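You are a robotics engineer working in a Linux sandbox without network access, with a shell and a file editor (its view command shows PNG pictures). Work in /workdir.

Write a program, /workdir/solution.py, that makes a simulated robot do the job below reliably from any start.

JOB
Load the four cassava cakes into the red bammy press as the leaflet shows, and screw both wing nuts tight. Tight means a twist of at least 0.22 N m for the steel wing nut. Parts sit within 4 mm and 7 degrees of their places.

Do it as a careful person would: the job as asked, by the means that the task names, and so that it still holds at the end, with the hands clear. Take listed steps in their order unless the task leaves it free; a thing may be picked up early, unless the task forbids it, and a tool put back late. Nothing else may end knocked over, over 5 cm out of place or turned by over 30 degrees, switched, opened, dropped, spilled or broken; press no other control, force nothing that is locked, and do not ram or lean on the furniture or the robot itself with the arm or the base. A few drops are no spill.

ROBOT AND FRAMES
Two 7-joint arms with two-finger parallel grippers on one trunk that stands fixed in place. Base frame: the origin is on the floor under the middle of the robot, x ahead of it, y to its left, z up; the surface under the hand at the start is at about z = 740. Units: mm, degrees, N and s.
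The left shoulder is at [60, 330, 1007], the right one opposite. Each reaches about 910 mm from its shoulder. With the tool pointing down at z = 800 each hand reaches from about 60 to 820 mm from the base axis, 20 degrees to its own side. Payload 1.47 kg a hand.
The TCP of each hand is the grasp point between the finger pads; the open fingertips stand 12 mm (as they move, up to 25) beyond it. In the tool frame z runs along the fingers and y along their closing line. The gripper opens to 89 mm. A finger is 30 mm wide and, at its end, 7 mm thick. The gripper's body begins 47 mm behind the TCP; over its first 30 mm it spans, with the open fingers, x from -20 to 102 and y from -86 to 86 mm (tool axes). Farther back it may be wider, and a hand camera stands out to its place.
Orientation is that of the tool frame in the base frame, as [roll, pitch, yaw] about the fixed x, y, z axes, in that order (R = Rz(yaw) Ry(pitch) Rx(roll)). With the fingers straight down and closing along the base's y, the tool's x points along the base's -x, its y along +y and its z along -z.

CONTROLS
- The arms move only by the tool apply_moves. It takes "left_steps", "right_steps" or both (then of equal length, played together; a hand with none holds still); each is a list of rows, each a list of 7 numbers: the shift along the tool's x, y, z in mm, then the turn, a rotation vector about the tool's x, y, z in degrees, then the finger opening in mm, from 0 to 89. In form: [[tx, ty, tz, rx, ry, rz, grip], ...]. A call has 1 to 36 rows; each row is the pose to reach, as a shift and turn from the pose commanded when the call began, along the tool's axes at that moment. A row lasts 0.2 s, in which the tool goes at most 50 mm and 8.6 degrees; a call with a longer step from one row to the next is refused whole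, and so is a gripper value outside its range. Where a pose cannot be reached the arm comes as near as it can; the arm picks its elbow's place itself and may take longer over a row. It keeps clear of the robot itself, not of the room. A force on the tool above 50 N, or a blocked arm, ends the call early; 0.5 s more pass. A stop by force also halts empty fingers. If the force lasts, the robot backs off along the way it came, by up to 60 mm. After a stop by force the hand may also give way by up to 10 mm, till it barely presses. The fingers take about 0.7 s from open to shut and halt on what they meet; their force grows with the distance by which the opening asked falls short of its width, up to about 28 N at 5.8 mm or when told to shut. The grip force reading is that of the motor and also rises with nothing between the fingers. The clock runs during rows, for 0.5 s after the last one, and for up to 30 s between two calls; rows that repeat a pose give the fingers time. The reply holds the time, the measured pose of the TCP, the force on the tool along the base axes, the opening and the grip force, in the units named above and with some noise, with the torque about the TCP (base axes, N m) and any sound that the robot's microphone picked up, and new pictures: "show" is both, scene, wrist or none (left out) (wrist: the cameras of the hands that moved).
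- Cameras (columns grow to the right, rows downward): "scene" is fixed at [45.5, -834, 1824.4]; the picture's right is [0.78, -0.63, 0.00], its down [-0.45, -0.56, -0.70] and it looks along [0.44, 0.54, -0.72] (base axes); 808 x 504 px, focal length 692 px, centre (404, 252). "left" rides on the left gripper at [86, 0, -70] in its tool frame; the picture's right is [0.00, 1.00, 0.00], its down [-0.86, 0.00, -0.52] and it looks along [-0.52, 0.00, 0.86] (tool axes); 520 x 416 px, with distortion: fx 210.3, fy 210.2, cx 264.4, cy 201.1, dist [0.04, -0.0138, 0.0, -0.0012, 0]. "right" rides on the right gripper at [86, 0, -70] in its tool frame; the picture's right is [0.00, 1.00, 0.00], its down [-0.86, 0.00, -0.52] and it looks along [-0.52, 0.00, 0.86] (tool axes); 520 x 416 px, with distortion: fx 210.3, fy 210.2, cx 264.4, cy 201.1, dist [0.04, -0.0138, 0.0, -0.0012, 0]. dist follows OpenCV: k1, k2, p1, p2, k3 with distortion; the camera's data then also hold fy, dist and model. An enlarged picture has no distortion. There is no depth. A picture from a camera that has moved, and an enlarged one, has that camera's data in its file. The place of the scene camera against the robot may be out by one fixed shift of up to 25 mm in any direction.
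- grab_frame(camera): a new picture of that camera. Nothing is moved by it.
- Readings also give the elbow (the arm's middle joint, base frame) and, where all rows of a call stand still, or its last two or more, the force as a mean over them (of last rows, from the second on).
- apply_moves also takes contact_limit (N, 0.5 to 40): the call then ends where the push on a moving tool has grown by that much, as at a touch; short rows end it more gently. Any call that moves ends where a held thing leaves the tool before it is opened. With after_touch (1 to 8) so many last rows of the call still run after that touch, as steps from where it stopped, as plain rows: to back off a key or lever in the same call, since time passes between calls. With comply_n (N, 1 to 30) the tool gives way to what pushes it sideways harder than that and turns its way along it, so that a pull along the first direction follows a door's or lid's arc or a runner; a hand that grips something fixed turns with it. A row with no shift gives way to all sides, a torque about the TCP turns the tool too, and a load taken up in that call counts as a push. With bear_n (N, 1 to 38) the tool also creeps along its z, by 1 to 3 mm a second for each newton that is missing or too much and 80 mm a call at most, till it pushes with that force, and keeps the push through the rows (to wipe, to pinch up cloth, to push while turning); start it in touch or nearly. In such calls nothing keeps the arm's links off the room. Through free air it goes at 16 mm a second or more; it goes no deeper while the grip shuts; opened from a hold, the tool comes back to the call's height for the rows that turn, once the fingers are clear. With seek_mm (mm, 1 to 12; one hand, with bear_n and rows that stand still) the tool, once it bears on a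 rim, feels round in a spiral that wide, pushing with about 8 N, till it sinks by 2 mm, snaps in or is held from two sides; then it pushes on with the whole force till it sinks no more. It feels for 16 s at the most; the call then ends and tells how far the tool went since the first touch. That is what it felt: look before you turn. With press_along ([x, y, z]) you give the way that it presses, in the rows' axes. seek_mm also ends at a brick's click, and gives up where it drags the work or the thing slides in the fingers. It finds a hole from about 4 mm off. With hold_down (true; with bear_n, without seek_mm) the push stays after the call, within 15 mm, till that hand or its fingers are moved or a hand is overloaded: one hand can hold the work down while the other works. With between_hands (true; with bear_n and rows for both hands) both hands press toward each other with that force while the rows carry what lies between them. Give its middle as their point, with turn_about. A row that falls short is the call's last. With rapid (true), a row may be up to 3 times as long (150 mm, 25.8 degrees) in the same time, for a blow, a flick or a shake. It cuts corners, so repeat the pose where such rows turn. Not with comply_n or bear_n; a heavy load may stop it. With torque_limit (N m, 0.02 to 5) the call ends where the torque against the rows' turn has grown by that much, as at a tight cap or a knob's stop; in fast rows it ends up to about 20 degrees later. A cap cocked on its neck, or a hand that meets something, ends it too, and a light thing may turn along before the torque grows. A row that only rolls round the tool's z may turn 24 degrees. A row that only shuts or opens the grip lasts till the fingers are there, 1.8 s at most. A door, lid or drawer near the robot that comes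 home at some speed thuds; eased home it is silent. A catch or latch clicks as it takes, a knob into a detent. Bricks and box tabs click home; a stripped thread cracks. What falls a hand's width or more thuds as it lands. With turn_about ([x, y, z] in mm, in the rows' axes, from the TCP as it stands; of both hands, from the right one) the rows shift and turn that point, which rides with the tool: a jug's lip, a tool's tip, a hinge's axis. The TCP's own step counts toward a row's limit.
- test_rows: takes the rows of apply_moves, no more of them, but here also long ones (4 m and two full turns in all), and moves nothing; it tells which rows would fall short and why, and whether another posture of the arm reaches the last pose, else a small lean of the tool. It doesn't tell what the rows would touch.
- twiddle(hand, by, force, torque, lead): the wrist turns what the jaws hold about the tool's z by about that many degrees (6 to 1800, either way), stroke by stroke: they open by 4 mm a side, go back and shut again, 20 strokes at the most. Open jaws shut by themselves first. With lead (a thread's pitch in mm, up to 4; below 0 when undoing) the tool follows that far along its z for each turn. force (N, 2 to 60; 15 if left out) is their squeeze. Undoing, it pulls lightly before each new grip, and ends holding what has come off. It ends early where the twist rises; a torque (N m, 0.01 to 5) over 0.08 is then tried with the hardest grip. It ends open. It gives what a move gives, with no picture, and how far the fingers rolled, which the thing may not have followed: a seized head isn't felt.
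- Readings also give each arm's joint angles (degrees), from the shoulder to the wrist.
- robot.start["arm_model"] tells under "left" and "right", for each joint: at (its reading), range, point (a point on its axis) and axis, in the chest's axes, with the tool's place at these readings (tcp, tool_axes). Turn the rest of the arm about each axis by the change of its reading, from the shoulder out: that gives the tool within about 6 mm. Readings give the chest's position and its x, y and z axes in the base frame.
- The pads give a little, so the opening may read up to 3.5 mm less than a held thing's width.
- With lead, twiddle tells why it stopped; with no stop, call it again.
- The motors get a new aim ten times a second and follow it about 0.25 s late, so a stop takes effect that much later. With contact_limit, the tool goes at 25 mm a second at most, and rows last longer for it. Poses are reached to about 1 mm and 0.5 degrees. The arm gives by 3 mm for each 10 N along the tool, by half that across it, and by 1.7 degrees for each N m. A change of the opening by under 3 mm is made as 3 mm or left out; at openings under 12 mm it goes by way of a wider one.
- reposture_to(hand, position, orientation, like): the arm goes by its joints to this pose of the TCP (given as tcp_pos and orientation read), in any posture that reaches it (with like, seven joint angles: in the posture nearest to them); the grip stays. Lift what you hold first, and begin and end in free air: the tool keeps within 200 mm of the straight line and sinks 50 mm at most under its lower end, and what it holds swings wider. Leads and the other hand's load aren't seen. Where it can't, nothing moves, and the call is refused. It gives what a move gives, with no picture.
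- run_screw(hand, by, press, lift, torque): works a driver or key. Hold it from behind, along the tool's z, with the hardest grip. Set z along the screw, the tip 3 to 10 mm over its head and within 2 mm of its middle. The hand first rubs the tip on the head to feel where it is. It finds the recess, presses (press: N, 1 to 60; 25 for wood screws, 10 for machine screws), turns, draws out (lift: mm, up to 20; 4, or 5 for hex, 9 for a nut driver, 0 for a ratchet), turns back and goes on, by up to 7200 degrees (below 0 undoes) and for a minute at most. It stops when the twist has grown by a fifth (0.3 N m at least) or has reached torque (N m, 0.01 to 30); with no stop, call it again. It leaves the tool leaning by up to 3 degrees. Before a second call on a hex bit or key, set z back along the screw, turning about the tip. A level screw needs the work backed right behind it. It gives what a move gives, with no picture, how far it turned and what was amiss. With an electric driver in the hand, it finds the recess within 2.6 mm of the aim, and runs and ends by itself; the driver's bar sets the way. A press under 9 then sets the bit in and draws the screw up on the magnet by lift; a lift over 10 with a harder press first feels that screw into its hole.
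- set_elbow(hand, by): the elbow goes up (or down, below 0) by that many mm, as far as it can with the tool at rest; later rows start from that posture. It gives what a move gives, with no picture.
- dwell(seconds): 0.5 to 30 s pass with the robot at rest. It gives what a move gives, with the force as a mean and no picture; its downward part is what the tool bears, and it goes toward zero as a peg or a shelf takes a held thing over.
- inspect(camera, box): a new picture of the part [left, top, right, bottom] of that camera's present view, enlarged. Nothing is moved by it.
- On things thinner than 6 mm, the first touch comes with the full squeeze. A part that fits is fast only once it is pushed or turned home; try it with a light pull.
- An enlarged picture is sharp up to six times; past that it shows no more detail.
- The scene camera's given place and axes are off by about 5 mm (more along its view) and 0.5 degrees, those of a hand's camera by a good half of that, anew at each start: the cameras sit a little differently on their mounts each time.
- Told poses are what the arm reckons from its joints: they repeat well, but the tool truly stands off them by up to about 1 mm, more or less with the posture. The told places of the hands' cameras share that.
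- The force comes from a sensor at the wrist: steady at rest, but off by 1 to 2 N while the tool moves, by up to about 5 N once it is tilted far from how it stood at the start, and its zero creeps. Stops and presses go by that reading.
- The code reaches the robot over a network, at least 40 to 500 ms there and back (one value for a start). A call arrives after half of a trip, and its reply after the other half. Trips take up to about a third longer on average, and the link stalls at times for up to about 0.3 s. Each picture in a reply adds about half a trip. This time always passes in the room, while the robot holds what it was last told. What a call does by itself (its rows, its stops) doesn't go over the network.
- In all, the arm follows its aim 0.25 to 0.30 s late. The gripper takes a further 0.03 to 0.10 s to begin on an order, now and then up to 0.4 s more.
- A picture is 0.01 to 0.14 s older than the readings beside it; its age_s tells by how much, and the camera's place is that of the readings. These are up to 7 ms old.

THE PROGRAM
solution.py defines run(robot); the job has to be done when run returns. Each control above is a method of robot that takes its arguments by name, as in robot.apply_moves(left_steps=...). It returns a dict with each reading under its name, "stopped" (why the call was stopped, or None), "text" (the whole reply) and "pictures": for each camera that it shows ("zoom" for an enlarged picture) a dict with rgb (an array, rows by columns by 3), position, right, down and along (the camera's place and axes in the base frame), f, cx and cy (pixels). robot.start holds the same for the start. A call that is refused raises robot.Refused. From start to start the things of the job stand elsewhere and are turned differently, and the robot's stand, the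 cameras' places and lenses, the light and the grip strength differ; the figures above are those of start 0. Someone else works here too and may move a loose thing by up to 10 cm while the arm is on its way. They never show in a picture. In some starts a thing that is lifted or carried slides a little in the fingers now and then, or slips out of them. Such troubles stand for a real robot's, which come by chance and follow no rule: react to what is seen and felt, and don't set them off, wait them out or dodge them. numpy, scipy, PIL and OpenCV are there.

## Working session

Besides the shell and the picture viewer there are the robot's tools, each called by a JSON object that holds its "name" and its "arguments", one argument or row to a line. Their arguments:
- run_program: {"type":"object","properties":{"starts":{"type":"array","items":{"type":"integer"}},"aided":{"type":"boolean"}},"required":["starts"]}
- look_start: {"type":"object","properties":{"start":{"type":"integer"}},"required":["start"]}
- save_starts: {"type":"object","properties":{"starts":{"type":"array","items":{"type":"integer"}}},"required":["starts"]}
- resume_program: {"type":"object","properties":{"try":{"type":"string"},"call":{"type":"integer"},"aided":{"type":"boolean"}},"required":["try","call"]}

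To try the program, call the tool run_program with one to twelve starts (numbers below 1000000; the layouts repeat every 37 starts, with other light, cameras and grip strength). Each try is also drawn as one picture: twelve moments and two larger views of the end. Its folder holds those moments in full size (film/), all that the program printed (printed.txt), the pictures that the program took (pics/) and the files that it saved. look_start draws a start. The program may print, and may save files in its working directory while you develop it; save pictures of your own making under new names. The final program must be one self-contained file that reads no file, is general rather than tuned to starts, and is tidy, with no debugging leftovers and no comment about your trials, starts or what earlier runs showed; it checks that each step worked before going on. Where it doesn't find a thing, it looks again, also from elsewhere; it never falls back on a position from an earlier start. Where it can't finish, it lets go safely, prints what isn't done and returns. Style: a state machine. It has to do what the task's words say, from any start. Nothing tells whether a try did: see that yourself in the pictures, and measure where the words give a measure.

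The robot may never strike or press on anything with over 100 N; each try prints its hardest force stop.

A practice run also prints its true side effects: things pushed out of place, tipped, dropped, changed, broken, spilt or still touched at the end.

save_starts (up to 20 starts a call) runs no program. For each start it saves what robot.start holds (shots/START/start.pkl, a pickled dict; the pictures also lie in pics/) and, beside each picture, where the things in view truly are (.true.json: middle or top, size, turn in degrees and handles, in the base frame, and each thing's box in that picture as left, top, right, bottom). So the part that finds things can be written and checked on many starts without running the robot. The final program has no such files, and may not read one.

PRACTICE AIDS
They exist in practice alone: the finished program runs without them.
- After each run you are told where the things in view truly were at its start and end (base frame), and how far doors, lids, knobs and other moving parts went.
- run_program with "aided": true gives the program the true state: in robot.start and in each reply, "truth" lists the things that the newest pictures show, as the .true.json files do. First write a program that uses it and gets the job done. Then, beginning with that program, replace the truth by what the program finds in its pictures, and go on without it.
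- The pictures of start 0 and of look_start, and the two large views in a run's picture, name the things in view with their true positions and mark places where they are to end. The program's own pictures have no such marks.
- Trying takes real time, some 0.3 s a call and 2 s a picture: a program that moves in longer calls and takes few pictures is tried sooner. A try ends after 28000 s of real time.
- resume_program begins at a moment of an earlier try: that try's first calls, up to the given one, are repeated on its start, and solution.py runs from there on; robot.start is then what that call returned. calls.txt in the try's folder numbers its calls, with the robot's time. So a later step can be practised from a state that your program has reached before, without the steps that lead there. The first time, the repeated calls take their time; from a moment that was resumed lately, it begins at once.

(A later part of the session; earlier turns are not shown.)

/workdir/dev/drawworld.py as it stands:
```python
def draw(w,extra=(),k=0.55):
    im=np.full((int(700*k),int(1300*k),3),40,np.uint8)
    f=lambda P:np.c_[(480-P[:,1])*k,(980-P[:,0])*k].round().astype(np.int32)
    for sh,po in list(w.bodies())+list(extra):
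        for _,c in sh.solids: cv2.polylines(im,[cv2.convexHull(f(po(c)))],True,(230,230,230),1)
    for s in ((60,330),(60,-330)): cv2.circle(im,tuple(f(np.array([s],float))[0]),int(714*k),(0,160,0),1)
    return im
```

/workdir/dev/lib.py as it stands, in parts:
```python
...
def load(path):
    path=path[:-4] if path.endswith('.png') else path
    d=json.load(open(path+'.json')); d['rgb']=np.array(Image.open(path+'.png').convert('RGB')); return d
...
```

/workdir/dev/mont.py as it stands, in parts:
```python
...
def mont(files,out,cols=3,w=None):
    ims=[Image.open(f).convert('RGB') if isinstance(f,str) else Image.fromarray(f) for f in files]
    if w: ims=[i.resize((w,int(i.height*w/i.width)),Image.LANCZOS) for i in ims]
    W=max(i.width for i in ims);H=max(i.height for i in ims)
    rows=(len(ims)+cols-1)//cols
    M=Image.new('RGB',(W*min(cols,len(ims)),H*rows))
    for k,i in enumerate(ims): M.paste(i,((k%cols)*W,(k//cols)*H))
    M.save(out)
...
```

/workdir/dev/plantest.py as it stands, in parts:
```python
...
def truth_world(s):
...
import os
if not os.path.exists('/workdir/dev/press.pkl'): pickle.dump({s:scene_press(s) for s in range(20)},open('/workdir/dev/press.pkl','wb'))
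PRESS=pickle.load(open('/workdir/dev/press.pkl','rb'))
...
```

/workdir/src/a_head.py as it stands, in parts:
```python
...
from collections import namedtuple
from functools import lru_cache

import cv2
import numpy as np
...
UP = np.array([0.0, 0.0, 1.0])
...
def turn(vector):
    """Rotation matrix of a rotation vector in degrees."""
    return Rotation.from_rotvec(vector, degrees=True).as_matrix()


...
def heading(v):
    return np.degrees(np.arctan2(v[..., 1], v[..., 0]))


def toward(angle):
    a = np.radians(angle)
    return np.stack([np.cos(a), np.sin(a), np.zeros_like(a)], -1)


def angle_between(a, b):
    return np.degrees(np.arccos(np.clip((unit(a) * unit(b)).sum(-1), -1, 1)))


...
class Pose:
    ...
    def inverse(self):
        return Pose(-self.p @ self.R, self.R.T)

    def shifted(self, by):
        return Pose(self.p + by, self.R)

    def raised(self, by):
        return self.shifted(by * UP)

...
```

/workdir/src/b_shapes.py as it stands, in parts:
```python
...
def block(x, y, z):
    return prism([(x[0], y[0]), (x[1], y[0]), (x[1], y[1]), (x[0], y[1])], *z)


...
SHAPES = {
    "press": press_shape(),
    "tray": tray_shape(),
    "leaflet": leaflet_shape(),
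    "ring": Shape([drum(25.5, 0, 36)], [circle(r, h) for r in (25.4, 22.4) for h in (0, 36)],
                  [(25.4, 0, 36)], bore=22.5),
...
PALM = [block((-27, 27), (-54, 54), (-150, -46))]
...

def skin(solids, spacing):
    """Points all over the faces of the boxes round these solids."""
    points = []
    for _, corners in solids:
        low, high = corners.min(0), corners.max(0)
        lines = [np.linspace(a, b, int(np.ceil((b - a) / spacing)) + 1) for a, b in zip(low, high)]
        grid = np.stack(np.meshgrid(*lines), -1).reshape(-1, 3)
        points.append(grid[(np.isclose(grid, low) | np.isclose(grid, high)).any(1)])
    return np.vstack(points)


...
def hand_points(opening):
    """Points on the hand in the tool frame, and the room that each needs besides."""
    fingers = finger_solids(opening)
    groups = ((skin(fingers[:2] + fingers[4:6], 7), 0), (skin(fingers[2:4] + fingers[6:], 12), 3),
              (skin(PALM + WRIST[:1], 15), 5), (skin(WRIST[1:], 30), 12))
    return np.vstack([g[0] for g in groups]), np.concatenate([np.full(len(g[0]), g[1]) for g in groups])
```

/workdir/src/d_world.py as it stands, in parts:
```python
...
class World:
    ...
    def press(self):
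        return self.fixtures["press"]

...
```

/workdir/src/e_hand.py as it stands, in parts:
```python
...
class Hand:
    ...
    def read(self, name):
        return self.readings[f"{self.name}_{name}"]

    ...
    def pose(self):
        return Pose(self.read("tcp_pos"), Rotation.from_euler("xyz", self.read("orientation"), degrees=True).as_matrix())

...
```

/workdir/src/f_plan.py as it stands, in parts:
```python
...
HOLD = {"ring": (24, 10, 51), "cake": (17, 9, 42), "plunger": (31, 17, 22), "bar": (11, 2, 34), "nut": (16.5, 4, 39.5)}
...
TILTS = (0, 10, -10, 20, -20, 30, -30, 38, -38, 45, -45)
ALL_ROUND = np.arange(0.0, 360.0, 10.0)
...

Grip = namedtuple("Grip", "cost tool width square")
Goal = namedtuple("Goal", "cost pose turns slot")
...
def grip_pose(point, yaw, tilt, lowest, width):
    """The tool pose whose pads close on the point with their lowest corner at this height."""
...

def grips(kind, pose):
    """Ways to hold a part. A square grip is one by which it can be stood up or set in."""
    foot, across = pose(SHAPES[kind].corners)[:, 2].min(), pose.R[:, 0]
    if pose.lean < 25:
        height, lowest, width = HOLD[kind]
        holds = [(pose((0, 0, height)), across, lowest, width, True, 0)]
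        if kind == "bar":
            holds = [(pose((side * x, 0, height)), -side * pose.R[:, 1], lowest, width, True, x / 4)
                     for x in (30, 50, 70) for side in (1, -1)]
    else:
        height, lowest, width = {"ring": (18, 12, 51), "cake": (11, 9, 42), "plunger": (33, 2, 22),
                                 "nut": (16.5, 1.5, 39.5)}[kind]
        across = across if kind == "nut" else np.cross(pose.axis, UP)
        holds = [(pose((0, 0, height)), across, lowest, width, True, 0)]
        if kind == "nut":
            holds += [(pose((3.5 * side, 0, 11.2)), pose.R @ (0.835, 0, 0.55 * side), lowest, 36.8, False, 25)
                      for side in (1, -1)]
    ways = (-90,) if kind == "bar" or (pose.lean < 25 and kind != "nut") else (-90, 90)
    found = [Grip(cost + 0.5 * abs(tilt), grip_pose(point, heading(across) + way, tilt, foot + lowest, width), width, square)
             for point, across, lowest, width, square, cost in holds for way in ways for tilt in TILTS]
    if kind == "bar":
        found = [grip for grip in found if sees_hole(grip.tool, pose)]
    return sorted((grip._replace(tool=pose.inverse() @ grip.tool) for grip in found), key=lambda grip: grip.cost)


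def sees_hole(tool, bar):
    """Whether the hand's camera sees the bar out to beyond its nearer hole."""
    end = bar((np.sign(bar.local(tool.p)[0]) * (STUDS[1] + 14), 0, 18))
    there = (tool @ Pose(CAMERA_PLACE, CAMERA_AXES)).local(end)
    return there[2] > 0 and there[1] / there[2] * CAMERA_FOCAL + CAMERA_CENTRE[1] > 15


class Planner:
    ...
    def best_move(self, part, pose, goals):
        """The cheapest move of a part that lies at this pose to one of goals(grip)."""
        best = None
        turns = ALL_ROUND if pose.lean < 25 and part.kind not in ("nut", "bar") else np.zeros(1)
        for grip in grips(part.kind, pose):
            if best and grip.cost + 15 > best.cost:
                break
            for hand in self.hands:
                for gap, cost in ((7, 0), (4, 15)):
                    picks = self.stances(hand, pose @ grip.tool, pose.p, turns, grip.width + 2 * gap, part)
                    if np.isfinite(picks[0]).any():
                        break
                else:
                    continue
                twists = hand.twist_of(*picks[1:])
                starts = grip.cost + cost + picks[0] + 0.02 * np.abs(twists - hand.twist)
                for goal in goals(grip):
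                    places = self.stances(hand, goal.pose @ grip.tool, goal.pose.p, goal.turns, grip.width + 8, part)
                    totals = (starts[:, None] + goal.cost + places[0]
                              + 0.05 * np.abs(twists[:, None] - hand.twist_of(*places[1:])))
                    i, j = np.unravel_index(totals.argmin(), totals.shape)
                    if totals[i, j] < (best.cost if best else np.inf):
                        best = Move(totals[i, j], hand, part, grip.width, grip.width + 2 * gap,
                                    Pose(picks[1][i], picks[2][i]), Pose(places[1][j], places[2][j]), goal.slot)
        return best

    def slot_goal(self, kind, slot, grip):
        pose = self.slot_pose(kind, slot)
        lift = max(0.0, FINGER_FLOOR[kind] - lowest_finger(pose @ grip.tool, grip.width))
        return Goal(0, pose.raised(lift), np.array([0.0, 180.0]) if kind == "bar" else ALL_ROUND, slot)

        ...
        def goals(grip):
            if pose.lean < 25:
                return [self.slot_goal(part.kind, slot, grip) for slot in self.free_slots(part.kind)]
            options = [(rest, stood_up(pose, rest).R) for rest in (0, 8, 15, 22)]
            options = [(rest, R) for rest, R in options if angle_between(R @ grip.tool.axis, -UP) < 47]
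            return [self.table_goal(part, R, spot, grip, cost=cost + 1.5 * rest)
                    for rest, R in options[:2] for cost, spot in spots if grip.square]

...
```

View /workdir/view/a.png

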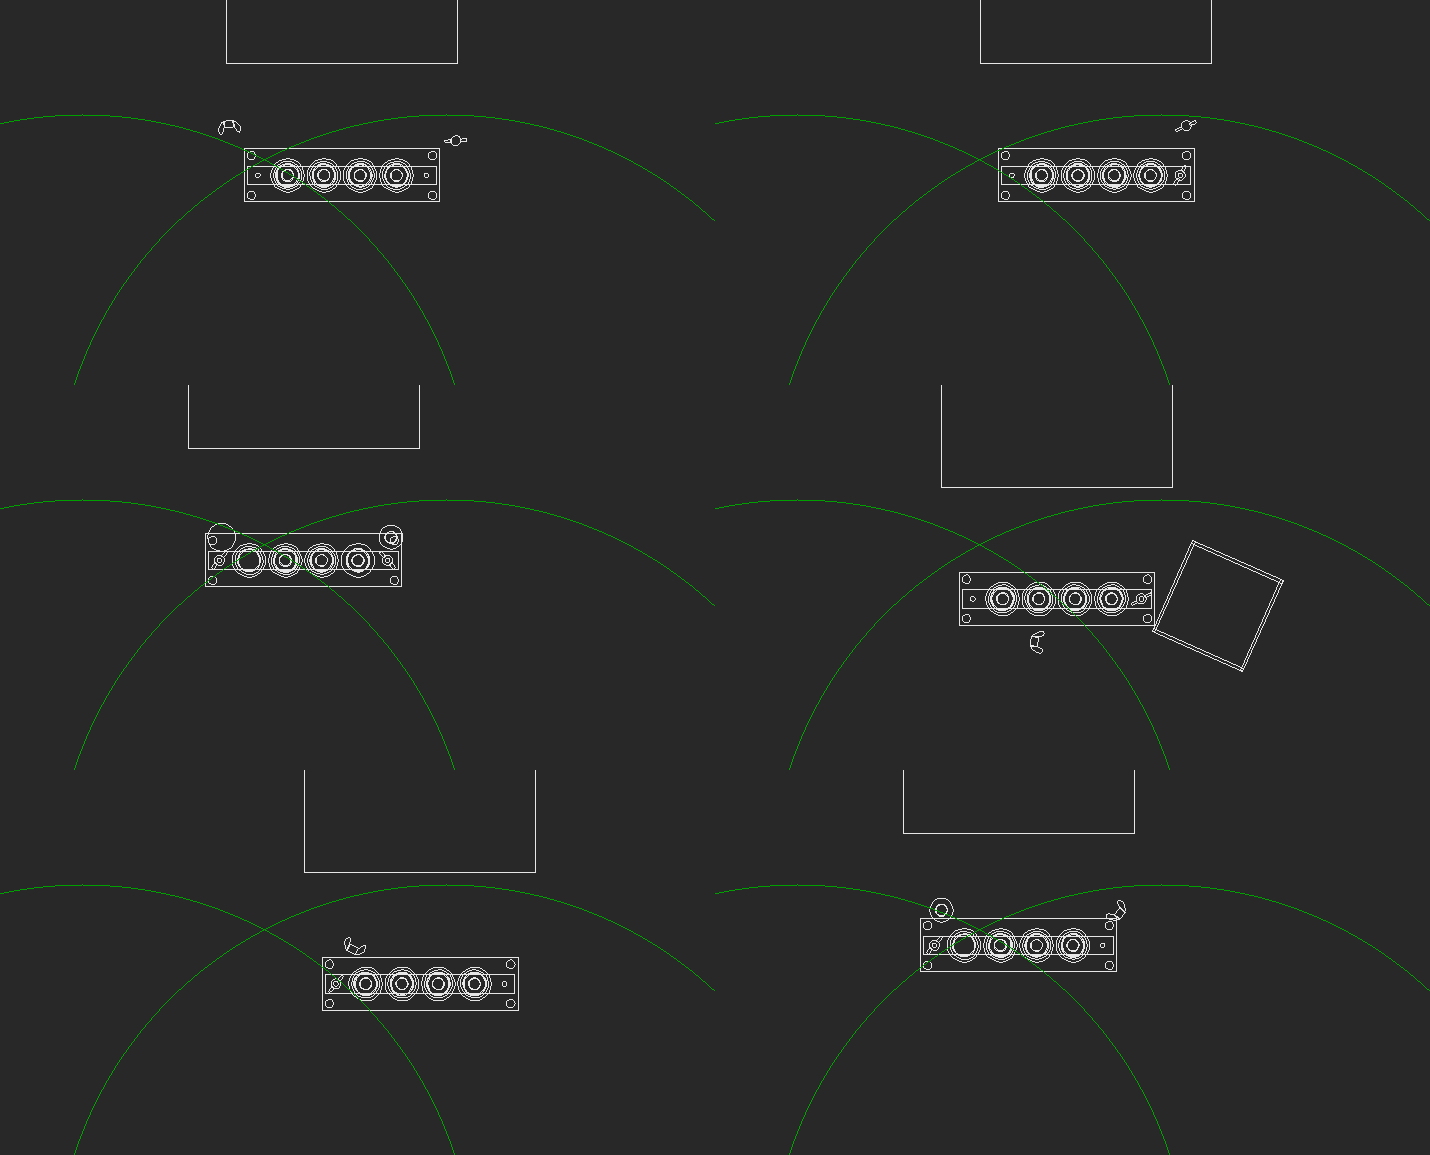

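```bash
cd /workdir && python - <<'EOF'
import pickle
P=pickle.load(open('dev/press.pkl','rb')); P[9]=(592,-71); P[19]=(592,-71); pickle.dump(P,open('dev/press.pkl','wb'))
s=open('src/b_shapes.py').read()
a=s.index('PALM = '); b=s.index('def skin')
s=s[:a]+'''PALM = [block((-25, 25), (-54, 54), (-150, -46))]
FITTINGS = [block((74, 110), (-14, 14), (-101, -66)), block((-57, 90), (-22, 22), (-150, -82)),
            block((-38, 38), (-54, 54), (-150, -77))]
WRIST = [block((-40, 40), (-40, 40), (-190, -150)), block((-60, 60), (-60, 60), (-300, -190))]


'''+s[b:]
s=s.replace("(skin(PALM + WRIST[:1], 15), 5), (skin(WRIST[1:], 30), 12))","(skin(PALM + FITTINGS, 17), 5), (skin(WRIST, 30), 14))")
open('src/b_shapes.py','w').write(s)

s=open('src/f_plan.py').read()
a=s.index('def grips('); b=s.index('def sees_hole')
s=s[:a]+'''def holds(kind, pose):
    """Where the fingers can close on a part that lies at this pose."""
    if pose.lean < 25:
        height, lowest, width = HOLD[kind]
        if kind == "bar":
            return [Hold(x / 4, (side * x, 0, height), (0, -side, 0), width, lowest, 40, True)
                    for x in (30, 50, 70) for side in (1, -1)]
        found = [Hold(0, (0, 0, height), (1, 0, 0), width, lowest, 45, True)]
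        if kind == "nut":
            found += [Hold(20 + abs(angle), (0, 0, 8), toward(90.0 + angle), 18, 2, 30, True) for angle in (0, 15, -15)]
        return found
    if kind != "nut":
        height, lowest, width = {"ring": (18, 12, 51), "cake": (11, 9, 42), "plunger": (33, 2, 22)}[kind]
        return [Hold(0, (0, 0, height), np.cross(UP, pose.R[2]), width, lowest, 45, True)]
    found, corners = [], SHAPES["nut"].corners * (1, 0, 1)
    for angle, cost, steepest in ((0, 0, 45), (17, 30, 45), (33, 25, 45), (50, 35, 30), (70, 50, 20), (90, 40, 10)):
        for side in (1, -1) if 0 < angle < 90 else (1,):
            across = turn([0, side * angle, 0])[:, 0]
            span = corners @ across
            ends = [corners[np.abs(span - end) < 0.1].mean(0) for end in (span.min(), span.max())]
            found.append(Hold(cost, np.mean(ends, axis=0), across, np.ptp(span), 1.5, steepest, angle == 0))
    return found


def grips(kind, pose):
    """Ways to hold a part, the cheapest first. By a square grip it can be stood up or set in."""
    found, foot = [], pose(SHAPES[kind].corners)[:, 2].min()
    ways = (-90,) if kind == "bar" or (pose.lean < 25 and kind != "nut") else (-90, 90)
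    for hold, way, tilt in product(holds(kind, pose), ways, TILTS):
        if abs(tilt) <= hold.steepest:
            yaw = heading(pose.R @ hold.across) + way
            tool = grip_pose(pose(hold.point), yaw, tilt, foot + hold.lowest, hold.width)
            for shift in (0, 8, -8) if abs(tilt) <= 10 and hold.steepest > 20 and kind != "bar" else (0,):
                found.append(Grip(hold.cost + 0.5 * abs(tilt) + 2.5 * abs(shift),
                                  pose.inverse() @ tool.shifted(shift * toward(yaw)), hold.width, hold.square))
    return sorted((grip for grip in found if kind != "bar" or sees_hole(pose @ grip.tool, pose)), key=lambda grip: grip.cost)


'''+s[b:]
s=s.replace('''Grip = namedtuple''','''Hold = namedtuple("Hold", "cost point across width lowest steepest square")
Grip = namedtuple''')
s=s.replace('''        return Goal(0, pose.raised(lift), np.array([0.0, 180.0]) if kind == "bar" else ALL_ROUND, slot)''','''        steep = angle_between(grip.tool.axis, -UP) > 31 and kind != "bar"
        return Goal(np.inf if steep else 0, pose.raised(lift), np.array([0.0, 180.0]) if kind == "bar" else ALL_ROUND, slot)''')
s=s.replace('''        best = None
        turns = ALL''','''        best = None
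        turns = ALL''')
s=s.replace('''        for grip in grips(part.kind, pose):
            if best''','''        key = np.r_[pose.p, pose.R.ravel()].tobytes()
        if key not in self.known:
            self.known[key] = grips(part.kind, pose)
        for grip in self.known[key]:
            if best''')
s=s.replace('''            for hand in self.hands:
                for gap''','''            targets = goals(grip)
            for hand in self.hands if targets else ():
                for gap''')
s=s.replace("for goal in goals(grip):","for goal in targets:")
open('src/f_plan.py','w').write(s)
s=open('src/a_head.py').read()
s=s.replace("from functools import lru_cache\n","from functools import lru_cache\nfrom itertools import product\n")
open('src/a_head.py','w').write(s)
EOF
time python dev/plantest.py 1 4 9 11 15 19 | sed 's/ c[LR]>[^ ]*//g'
```

```text
1 (662, -141) rR>0(0)13^60 rR>1(0)13^72 rR>2(-10)20^84 rL>3(10)18^132 pR>1(10)19^78 pR>0(10)18^78 pR>3(-10)22^78 pL>2(-20)25^96 bR>0(0)19^132 nR>0(0)31^132 nL>T(-10)105^60 nL>T(-45/37)48^60 nL>1(10)9^131 tmax 2.0
4 (662, -212) rR>0(10)12^60 rR>1(0)19^72 rR>3(-20)23^60 rL>2(-20)30^84 pR>0(10)18^78 pR>1(10)18^78 pL>3(-20)25^132 pL>2(-30)35^132 bR>0(0)23^132 nR>0(0)10^132 nL>T(-45/37)52^60 nR>1(0)14^131 tmax 0.5
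9 (592, -71) rL>2(0)14^60 rL>3(0)13^132 rL>1(10)16^72 rL>0(10)18^72 pR>2(10)18^78 pR>0(10)18^78 pR>1(-10)20^78 pL>3(20)21^78 bR>0(0)20^132 nL>T(-30/38)66^60 nL>1(0)0^131 nR>T(0)53^60 nR>T(38/-44)51^60 nR>0(0)4^131 tmax 0.9
11 (592, -141) rL>3(0)14^132 rL>2(10)17^72 rR>1(0)13^72 rR>0(10)13^72 pR>3(10)18^78 pR>0(10)19^78 pR>1(10)26^96 pL>2(20)22^78 bR>0(0)25^132 nR>0(0)10^132 nL>T(0)87^60 nL>T(38/-44)44^60 nR>1(0)1^131 tmax 2.0
15 (592, -283) rR>1(0)13^60 rR>0(0)13^72 rR>2(0)13^72 rL>T(20)26^60 rR>3(-0)13^84 pR>2(10)18^78 pR>0(10)18^78 pR>3(-10)21^96 pR>1(20)25^96 bR>0(0)24^132 nR>1(0)2^132 nR>T(0)93^144 nL>T(-45/37)47^60 nR>0(0)2^131 tmax 1.8
19 (592, -71) rL>3(0)13^132 rL>2(0)13^72 rR>0(0)13^72 rL>1(-30)28^132 pR>0(10)18^78 pR>3(-10)21^78 pR>2(10)23^78 pL>1(-10)20^96 nR>T(0)5^96 nR>T(0)0^60 nR>T(0)0^60 nR>T(0)0^60 nR>T(0)0^60 nR>T(0)0^60 nR>T(0)0^60 nR>T(0)0^60 nR>T(0)0^60 STUCK bar nL>T(-10)47^60 nR>T(38/-44)45^60 nL>1(-0)2^132 nL>T(38/-44)48^60 nL>0(20)22^131 tmax 0.9
real	0m40.266s
user	0m39.636s
sys	0m0.732s
```

```bash
cd /workdir && cat > tmp_a.py <<'EOF'
__name__='x'
exec(open('dev/plantest.py').read()); exec(open('dev/drawworld.py').read())
ims=[]
for s in range(20):
    w,st=truth_world(s); ims.append(draw(w,k=.3))
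mont(ims,'view/a.png',4)
EOF
python tmp_a.py
```

```text
(no output)
```

View /workdir/view/a.png

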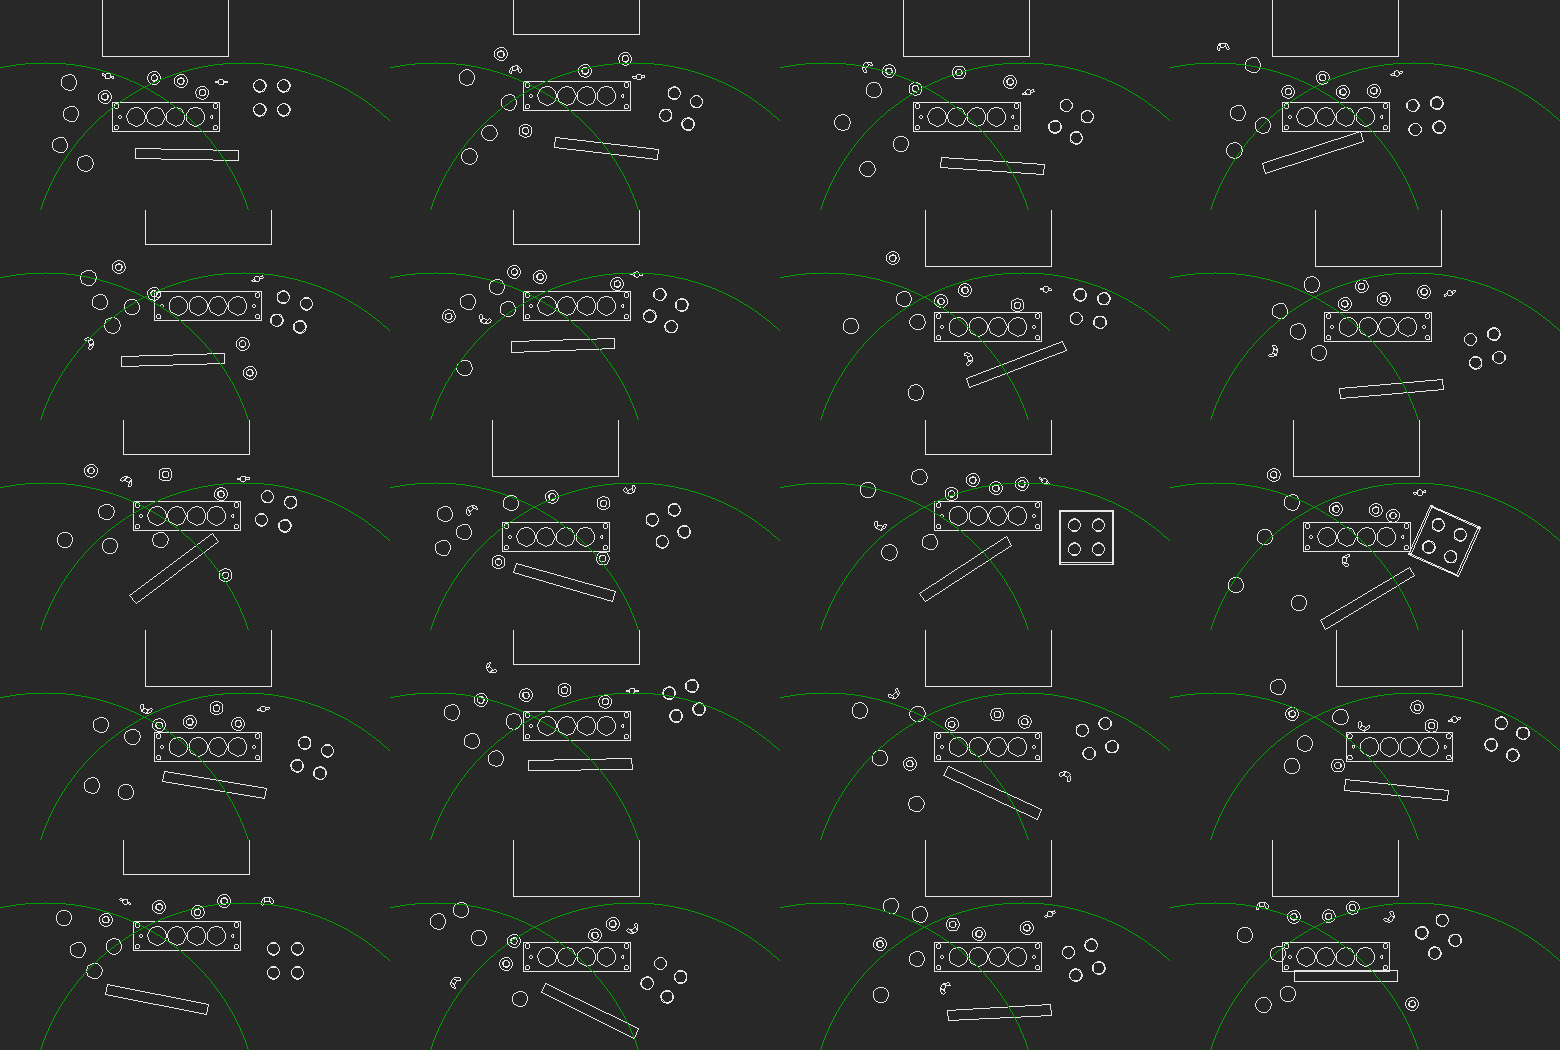

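```bash
cd /workdir; wc -l src/*.py dev/*.py; ls runs
```

```text
  132 src/a_head.py
  193 src/b_shapes.py
  162 src/c_view.py
  261 src/d_world.py
  237 src/e_hand.py
  229 src/f_plan.py
   47 dev/base.py
   28 dev/dimfit.py
    7 dev/drawworld.py
   25 dev/harness.py
   29 dev/kin.py
   15 dev/lib.py
   13 dev/mont.py
   51 dev/plantest.py
   29 dev/sets.py
   28 dev/survey_collect.py
   60 dev/vis.py
 1546 total
002_start0
003_start11
004_start11
005_start11
006_start11
007_start11
008_start0
008_start3
009_start2
010_start12
010_start13
010_start14
010_start15
010_start16
010_start17
010_start2
010_start47
010_start6
010_start8
011_start13
011_start15
```

```bash
cd /workdir; cat src/a_head.py src/b_shapes.py
```

```text
"""Loads four cassava cakes into the bammy press and screws both wing nuts tight.

The order is the leaflet's: rings, cakes, plungers, bar, wing nuts. Every part is found
with the hand cameras by fitting its outline, measured again in the fingers, lowered under
a force limit and checked before the next one is fetched. Units are mm, degrees and N.
"""
from collections import namedtuple
from functools import lru_cache
from itertools import product

import cv2
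import numpy as np
from scipy.optimize import least_squares, linear_sum_assignment
from scipy.spatial.transform import Rotation

UP = np.array([0.0, 0.0, 1.0])
TABLE = 740.0

# The press: heights in the base frame, places along its long axis.
PLATE_TOP, RIM_TOP, STUD_TOP = 760.0, 767.0, 849.5
PLATE_HALF = (178.0, 48.0)
SEATS = (-99.0, -33.0, 33.0, 99.0)
STUDS = (-153.0, 153.0)
DRAIN_RADIUS = 12.0
THREAD_PITCH = 1.25

# The leaflet stands on its lower edge and leans back.
LEAFLET_WIDTH, LEAFLET_DEPTH, LEAFLET_HEIGHT = 420.0, 193.0, 265.0
TRAY_HALF, TRAY_FLOOR, TRAY_TOP = 90.0, 744.0, 752.0

# The hand: half the width of a pad, and its camera in the tool frame.
PAD_HALF = 16.0
CAMERA_PLACE = np.array([86.0, 0.0, -70.0])
CAMERA_AXES = np.array([[0.0, 1.0, 0.0], [-0.856, 0.0, -0.517], [-0.517, 0.0, 0.856]]).T
CAMERA_FOCAL, CAMERA_CENTRE, CAMERA_SIZE = 212.0, np.array([262.0, 204.0]), np.array([520, 416])


# ---------------------------------------------------------------- geometry

def unit(v):
    v = np.asarray(v, float)
    return v / (np.linalg.norm(v, axis=-1, keepdims=True) + 1e-12)


def wrap(angle):
    return (angle + 180.0) % 360.0 - 180.0


def turn(vector):
    """Rotation matrix of a rotation vector in degrees."""
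    return Rotation.from_rotvec(vector, degrees=True).as_matrix()


def turn_vector(matrix):
    return Rotation.from_matrix(matrix).as_rotvec(degrees=True)


def about_z(angle):
    return turn(np.multiply.outer(angle, UP))


def heading(v):
    return np.degrees(np.arctan2(v[..., 1], v[..., 0]))


def toward(angle):
    a = np.radians(angle)
    return np.stack([np.cos(a), np.sin(a), np.zeros_like(a)], -1)


def angle_between(a, b):
    return np.degrees(np.arccos(np.clip((unit(a) * unit(b)).sum(-1), -1, 1)))


def dot(a, b):
    return (a * b).sum(-1)


def flat_norm(v):
    return np.hypot(v[..., 0], v[..., 1])


def flat_distance(a, b):
    return float(np.hypot(a[0] - b[0], a[1] - b[1]))


def disc(radius, step):
    """Level shifts on a square grid, up to the radius."""
    line = np.arange(-int(radius / step), int(radius / step) + 1) * step
    grid = np.stack(np.meshgrid(line, line, 0.0), -1).reshape(-1, 3)
    return grid[flat_norm(grid) <= radius]


class Pose:
    """A frame: its origin p and its axes, the columns of R."""

    def __init__(self, p, R=None):
        self.p = np.array(p, float)
        self.R = np.eye(3) if R is None else np.array(R, float)

    def __call__(self, points):
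        return np.asarray(points, float) @ self.R.T + self.p

    def __matmul__(self, other):
        return Pose(self(other.p), self.R @ other.R)

    def local(self, points):
        return (np.asarray(points, float) - self.p) @ self.R

    def inverse(self):
        return Pose(-self.p @ self.R, self.R.T)

    def shifted(self, by):
        return Pose(self.p + by, self.R)

    def raised(self, by):
        return self.shifted(by * UP)

    def turned(self, R, about):
        return Pose(about + R @ (self.p - about), R @ self.R)

    def gap(self, other):
        """Distance and angle to another pose."""
        return np.linalg.norm(other.p - self.p), np.linalg.norm(turn_vector(self.R.T @ other.R))

    @property
    def axis(self):
        return self.R[:, 2]

    @property
    def lean(self):
        return angle_between(self.axis, UP)


# ---------------------------------------------------------------- shapes of the parts

def prism(corners, low, high, axes=(0, 1, 2)):
    """A convex polygon (counterclockwise) drawn out from low to high, as (planes, corners)."""
    corners = np.array(corners, float)
    along = unit(np.roll(corners, -1, 0) - corners)
    out = np.c_[along[:, 1], -along[:, 0]]
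    normals = np.vstack([np.c_[out, np.zeros(len(out))], UP, -UP])
    offsets = np.r_[(out * corners).sum(1), high, -low]
    points = np.vstack([np.c_[corners, np.full(len(corners), h)] for h in (low, high)])
    order = np.argsort(axes)
    return (normals[:, order], offsets), points[:, order]


def block(x, y, z):
    return prism([(x[0], y[0]), (x[1], y[0]), (x[1], y[1]), (x[0], y[1])], *z)


def drum(radius, low, high, x=0.0, y=0.0):
    return prism(toward(np.arange(0.0, 360.0, 15.0))[:, :2] * radius + (x, y), low, high)


def circle(radius, height, x=0.0):
    angles = np.linspace(0, 360, int(np.clip(radius * 3, 20, 60)), endpoint=False)
    return toward(angles) * radius + (x, 0, height), toward(angles + 90)


def segment(a, b, spacing=1.5):
    a, b = np.array(a, float), np.array(b, float)
    count = max(1, int(np.linalg.norm(b - a) / spacing))
    share = (np.arange(count)[:, None] + 0.5) / count
    return a + (b - a) * share, np.tile(unit(b - a), (count, 1))


class Shape:
    """A thing's convex pieces and the edges that a camera sees; z is its axis, its foot at z = 0."""

    def __init__(self, solids, edges=(), walls=(), bore=0.0):
        self.solids, self.walls, self.bore = solids, walls, bore
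        self.edges = list(edges)
        self.corners = np.vstack([s[1] for s in solids])
        self.low, self.high = self.corners.min(0), self.corners.max(0)
        self.middle = (self.low + self.high) / 2
        self.size = np.linalg.norm(self.corners - self.middle, axis=1).max()

    def hides(self, points, eye):
        """Which points lie behind or inside it, seen from the eye (all in its own frame)."""
        result, rays = np.zeros(len(points), bool), eye - points
        for (normals, offsets), _ in self.solids:
            room, rate = offsets - 0.3 - points @ normals.T, rays @ normals.T
            reach = room / np.where(np.abs(rate) < 1e-9, 1e-9, rate)
            result |= np.where(rate < 0, reach, 0).max(1).clip(0) < np.where(rate >= 0, reach, 1).min(1).clip(max=1)
        if self.bore:
            shares = [np.clip((z - points[:, 2:]) / (rays[:, 2:] + 1e-9), 0, 1) for z in (0, self.high[2])]
            result &= np.maximum(*[flat_norm(points + share * rays) for share in shares]) > self.bore + 0.1
        return result

    def outline(self, pose, eye, screens=()):
        """Edge points and their tangents in its own frame, without those that are hidden."""
        here, edges = pose.local(eye), list(self.edges)
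        for radius, low, high in self.walls:
            span = np.degrees(np.arccos(min(1.0, radius / (flat_norm(here) + 1e-6))))
            for side in (-span, span):
                foot = toward(heading(here) + side) * radius
                edges.append(segment(foot + low * UP, foot + high * UP, 2.0))
        points, tangents = (np.vstack(column) for column in zip(*edges))
        seen = ~self.hides(points, here)
        for shape, place in screens:
            seen[seen] = ~shape.hides(place.local(pose(points[seen])), place.local(eye))
        return points[seen], tangents[seen]

    def distance(self, points, limit):
        """Distance of points in the thing's frame from it, up to the limit; never too long."""
        result = np.full(len(points), float(limit))
        for (normals, offsets), corners in self.solids:
            near = ((points > corners.min(0) - limit) & (points < corners.max(0) + limit)).all(1)
            result[near] = np.minimum(result[near], (points[near] @ normals.T - offsets).max(1, initial=-99))
        return result

    def resting(self, R, at, floor=TABLE):
        """The pose with these axes whose middle is over `at` and which touches the floor."""
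        middle = R @ self.middle
        return Pose([at[0] - middle[0], at[1] - middle[1], floor - (self.corners @ R[2]).min()], R)


def nut_shape():
    wing = np.array([(8.0, 1.0), (12.7, 2.3), (19.75, 13.0), (19.75, 20.0), (17.0, 22.8),
                     (13.3, 21.8), (8.0, 10.3)])
    solids = [drum(9.0, 0, 12)]
    edges = [circle(r, h) for r in (9.0, 4.25) for h in (0, 12)]
    for side in (1, -1):
        corners = (wing * (side, 1))[::side]
        solids.append(prism(corners, -2.2, 2.2, axes=(0, 2, 1)))
        edges += [segment((a[0], y, a[1]), (b[0], y, b[1]))
                  for a, b in zip(corners, corners[1:]) for y in (-2.05, 2.05)]
    return Shape(solids, edges, [(9.0, 0, 12)])


def bar_shape():
    edges = rectangle(172, 17, 0, 1, 5.0) + rectangle(172, 17, 18, 1, 5.0) + [circle(5.0, 18, x) for x in STUDS]
    return Shape([block((-172, 172), (-17, 17), (0, 18))], edges)


def rectangle(x, y, z, corner, spacing=6.0):
    """The straight parts of a level rectangle with round corners."""
    return ([segment((corner - x, side * y, z), (x - corner, side * y, z), spacing) for side in (1, -1)]
            + [segment((side * x, corner - y, z), (side * x, y - corner, z), spacing) for side in (1, -1)])


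def press_shape():
    (x, y), plate, rim, tip = PLATE_HALF, PLATE_TOP - TABLE, RIM_TOP - TABLE, STUD_TOP - TABLE
    solids = [block((-x, x), (-y, y), (0, plate))]
    solids += [drum(30.5, plate, rim, seat) for seat in SEATS] + [drum(4.0, plate, tip, stud) for stud in STUDS]
    solids += [drum(7.5, plate, plate + 5, 165 * i, 36 * j) for i in (1, -1) for j in (1, -1)]
    return Shape(solids, [circle(r, rim, seat) for seat in SEATS for r in (26.25, 30.45)])


def tray_shape():
    half, top = TRAY_HALF, TRAY_TOP - TABLE
    whole = (-half, half)
    solids = [block(whole, whole, (0, TRAY_FLOOR - TABLE))]
    for wall in ((-half, 5 - half), (half - 5, half)):
        solids += [block(wall, whole, (0, top)), block(whole, wall, (0, top))]
    return Shape(solids, rectangle(half, half, top - 1, 15))


def leaflet_shape():
    """The origin is the middle of its lower edge; y points to its back."""
    half = LEAFLET_WIDTH / 2
    top = np.array([0, LEAFLET_DEPTH / 2, LEAFLET_HEIGHT])
    solid = prism([(0, 0), (LEAFLET_DEPTH, 0), top[1:]], -half, half, axes=(1, 2, 0))
    ends = [np.array([x, 0, 1.0]) for x in (-half, half)]
    return Shape([solid], [segment(*ends, 8.0)] + [segment(end, end + top / 3, 4.0) for end in ends])


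SHAPES = {
    "press": press_shape(),
    "tray": tray_shape(),
    "leaflet": leaflet_shape(),
    "ring": Shape([drum(25.5, 0, 36)], [circle(r, h) for r in (25.4, 22.4) for h in (0, 36)],
                  [(25.4, 0, 36)], bore=22.5),
    "cake": Shape([drum(21.0, 2, 20), drum(19.3, 0, 22)],
                  [circle(19.2, 22), circle(19.2, 0), circle(20.9, 2)], [(20.9, 2, 20)]),
    "plunger": Shape([drum(21.5, 0, 11), drum(11.0, 11, 38.7), drum(10.0, 11, 40)],
                     [circle(21.5, 11), circle(21.5, 0), circle(10.9, 11), circle(10.9, 38.7)],
                     [(21.5, 0, 11), (10.9, 11, 38)]),
    "bar": bar_shape(),
    "nut": nut_shape(),
    "stud": Shape([drum(4.0, -89, -1), drum(3.0, -1, 0)], [circle(3.0, 0)], [(4.0, -70, -2)]),
}


def fingertip(opening):
    """How far the fingertips stand beyond the TCP; the linkage lengthens as it shuts."""
    return float(np.sqrt(55.0 ** 2 - (opening / 2 - 9.0) ** 2) - 29.7)


def finger_solids(opening):
    """Pads, ribs and linkage in the tool frame."""
    tip, half = fingertip(opening), opening / 2
    pieces = ((PAD_HALF, 7, 0, 41), (8, 13, 7, 41), (12, 27, 41, 55), (16, max(46, 70 - half), 55, 90))
    return [block((-width, width), sorted((side * half, side * (half + out))), (tip - back, tip - front))
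            for side in (1, -1) for width, out, front, back in pieces]


PALM = [block((-25, 25), (-54, 54), (-150, -46))]
FITTINGS = [block((74, 110), (-14, 14), (-101, -66)), block((-57, 90), (-22, 22), (-150, -82)),
            block((-38, 38), (-54, 54), (-150, -77))]
WRIST = [block((-40, 40), (-40, 40), (-190, -150)), block((-60, 60), (-60, 60), (-300, -190))]


def skin(solids, spacing):
    """Points all over the faces of the boxes round these solids."""
    points = []
    for _, corners in solids:
        low, high = corners.min(0), corners.max(0)
        lines = [np.linspace(a, b, int(np.ceil((b - a) / spacing)) + 1) for a, b in zip(low, high)]
        grid = np.stack(np.meshgrid(*lines), -1).reshape(-1, 3)
        points.append(grid[(np.isclose(grid, low) | np.isclose(grid, high)).any(1)])
    return np.vstack(points)


@lru_cache(maxsize=None)
def hand_points(opening):
    """Points on the hand in the tool frame, and the room that each needs besides."""
    fingers = finger_solids(opening)
    groups = ((skin(fingers[:2] + fingers[4:6], 7), 0), (skin(fingers[2:4] + fingers[6:], 12), 3),
              (skin(PALM + FITTINGS, 17), 5), (skin(WRIST, 30), 14))
    return np.vstack([g[0] for g in groups]), np.concatenate([np.full(len(g[0]), g[1]) for g in groups])
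```

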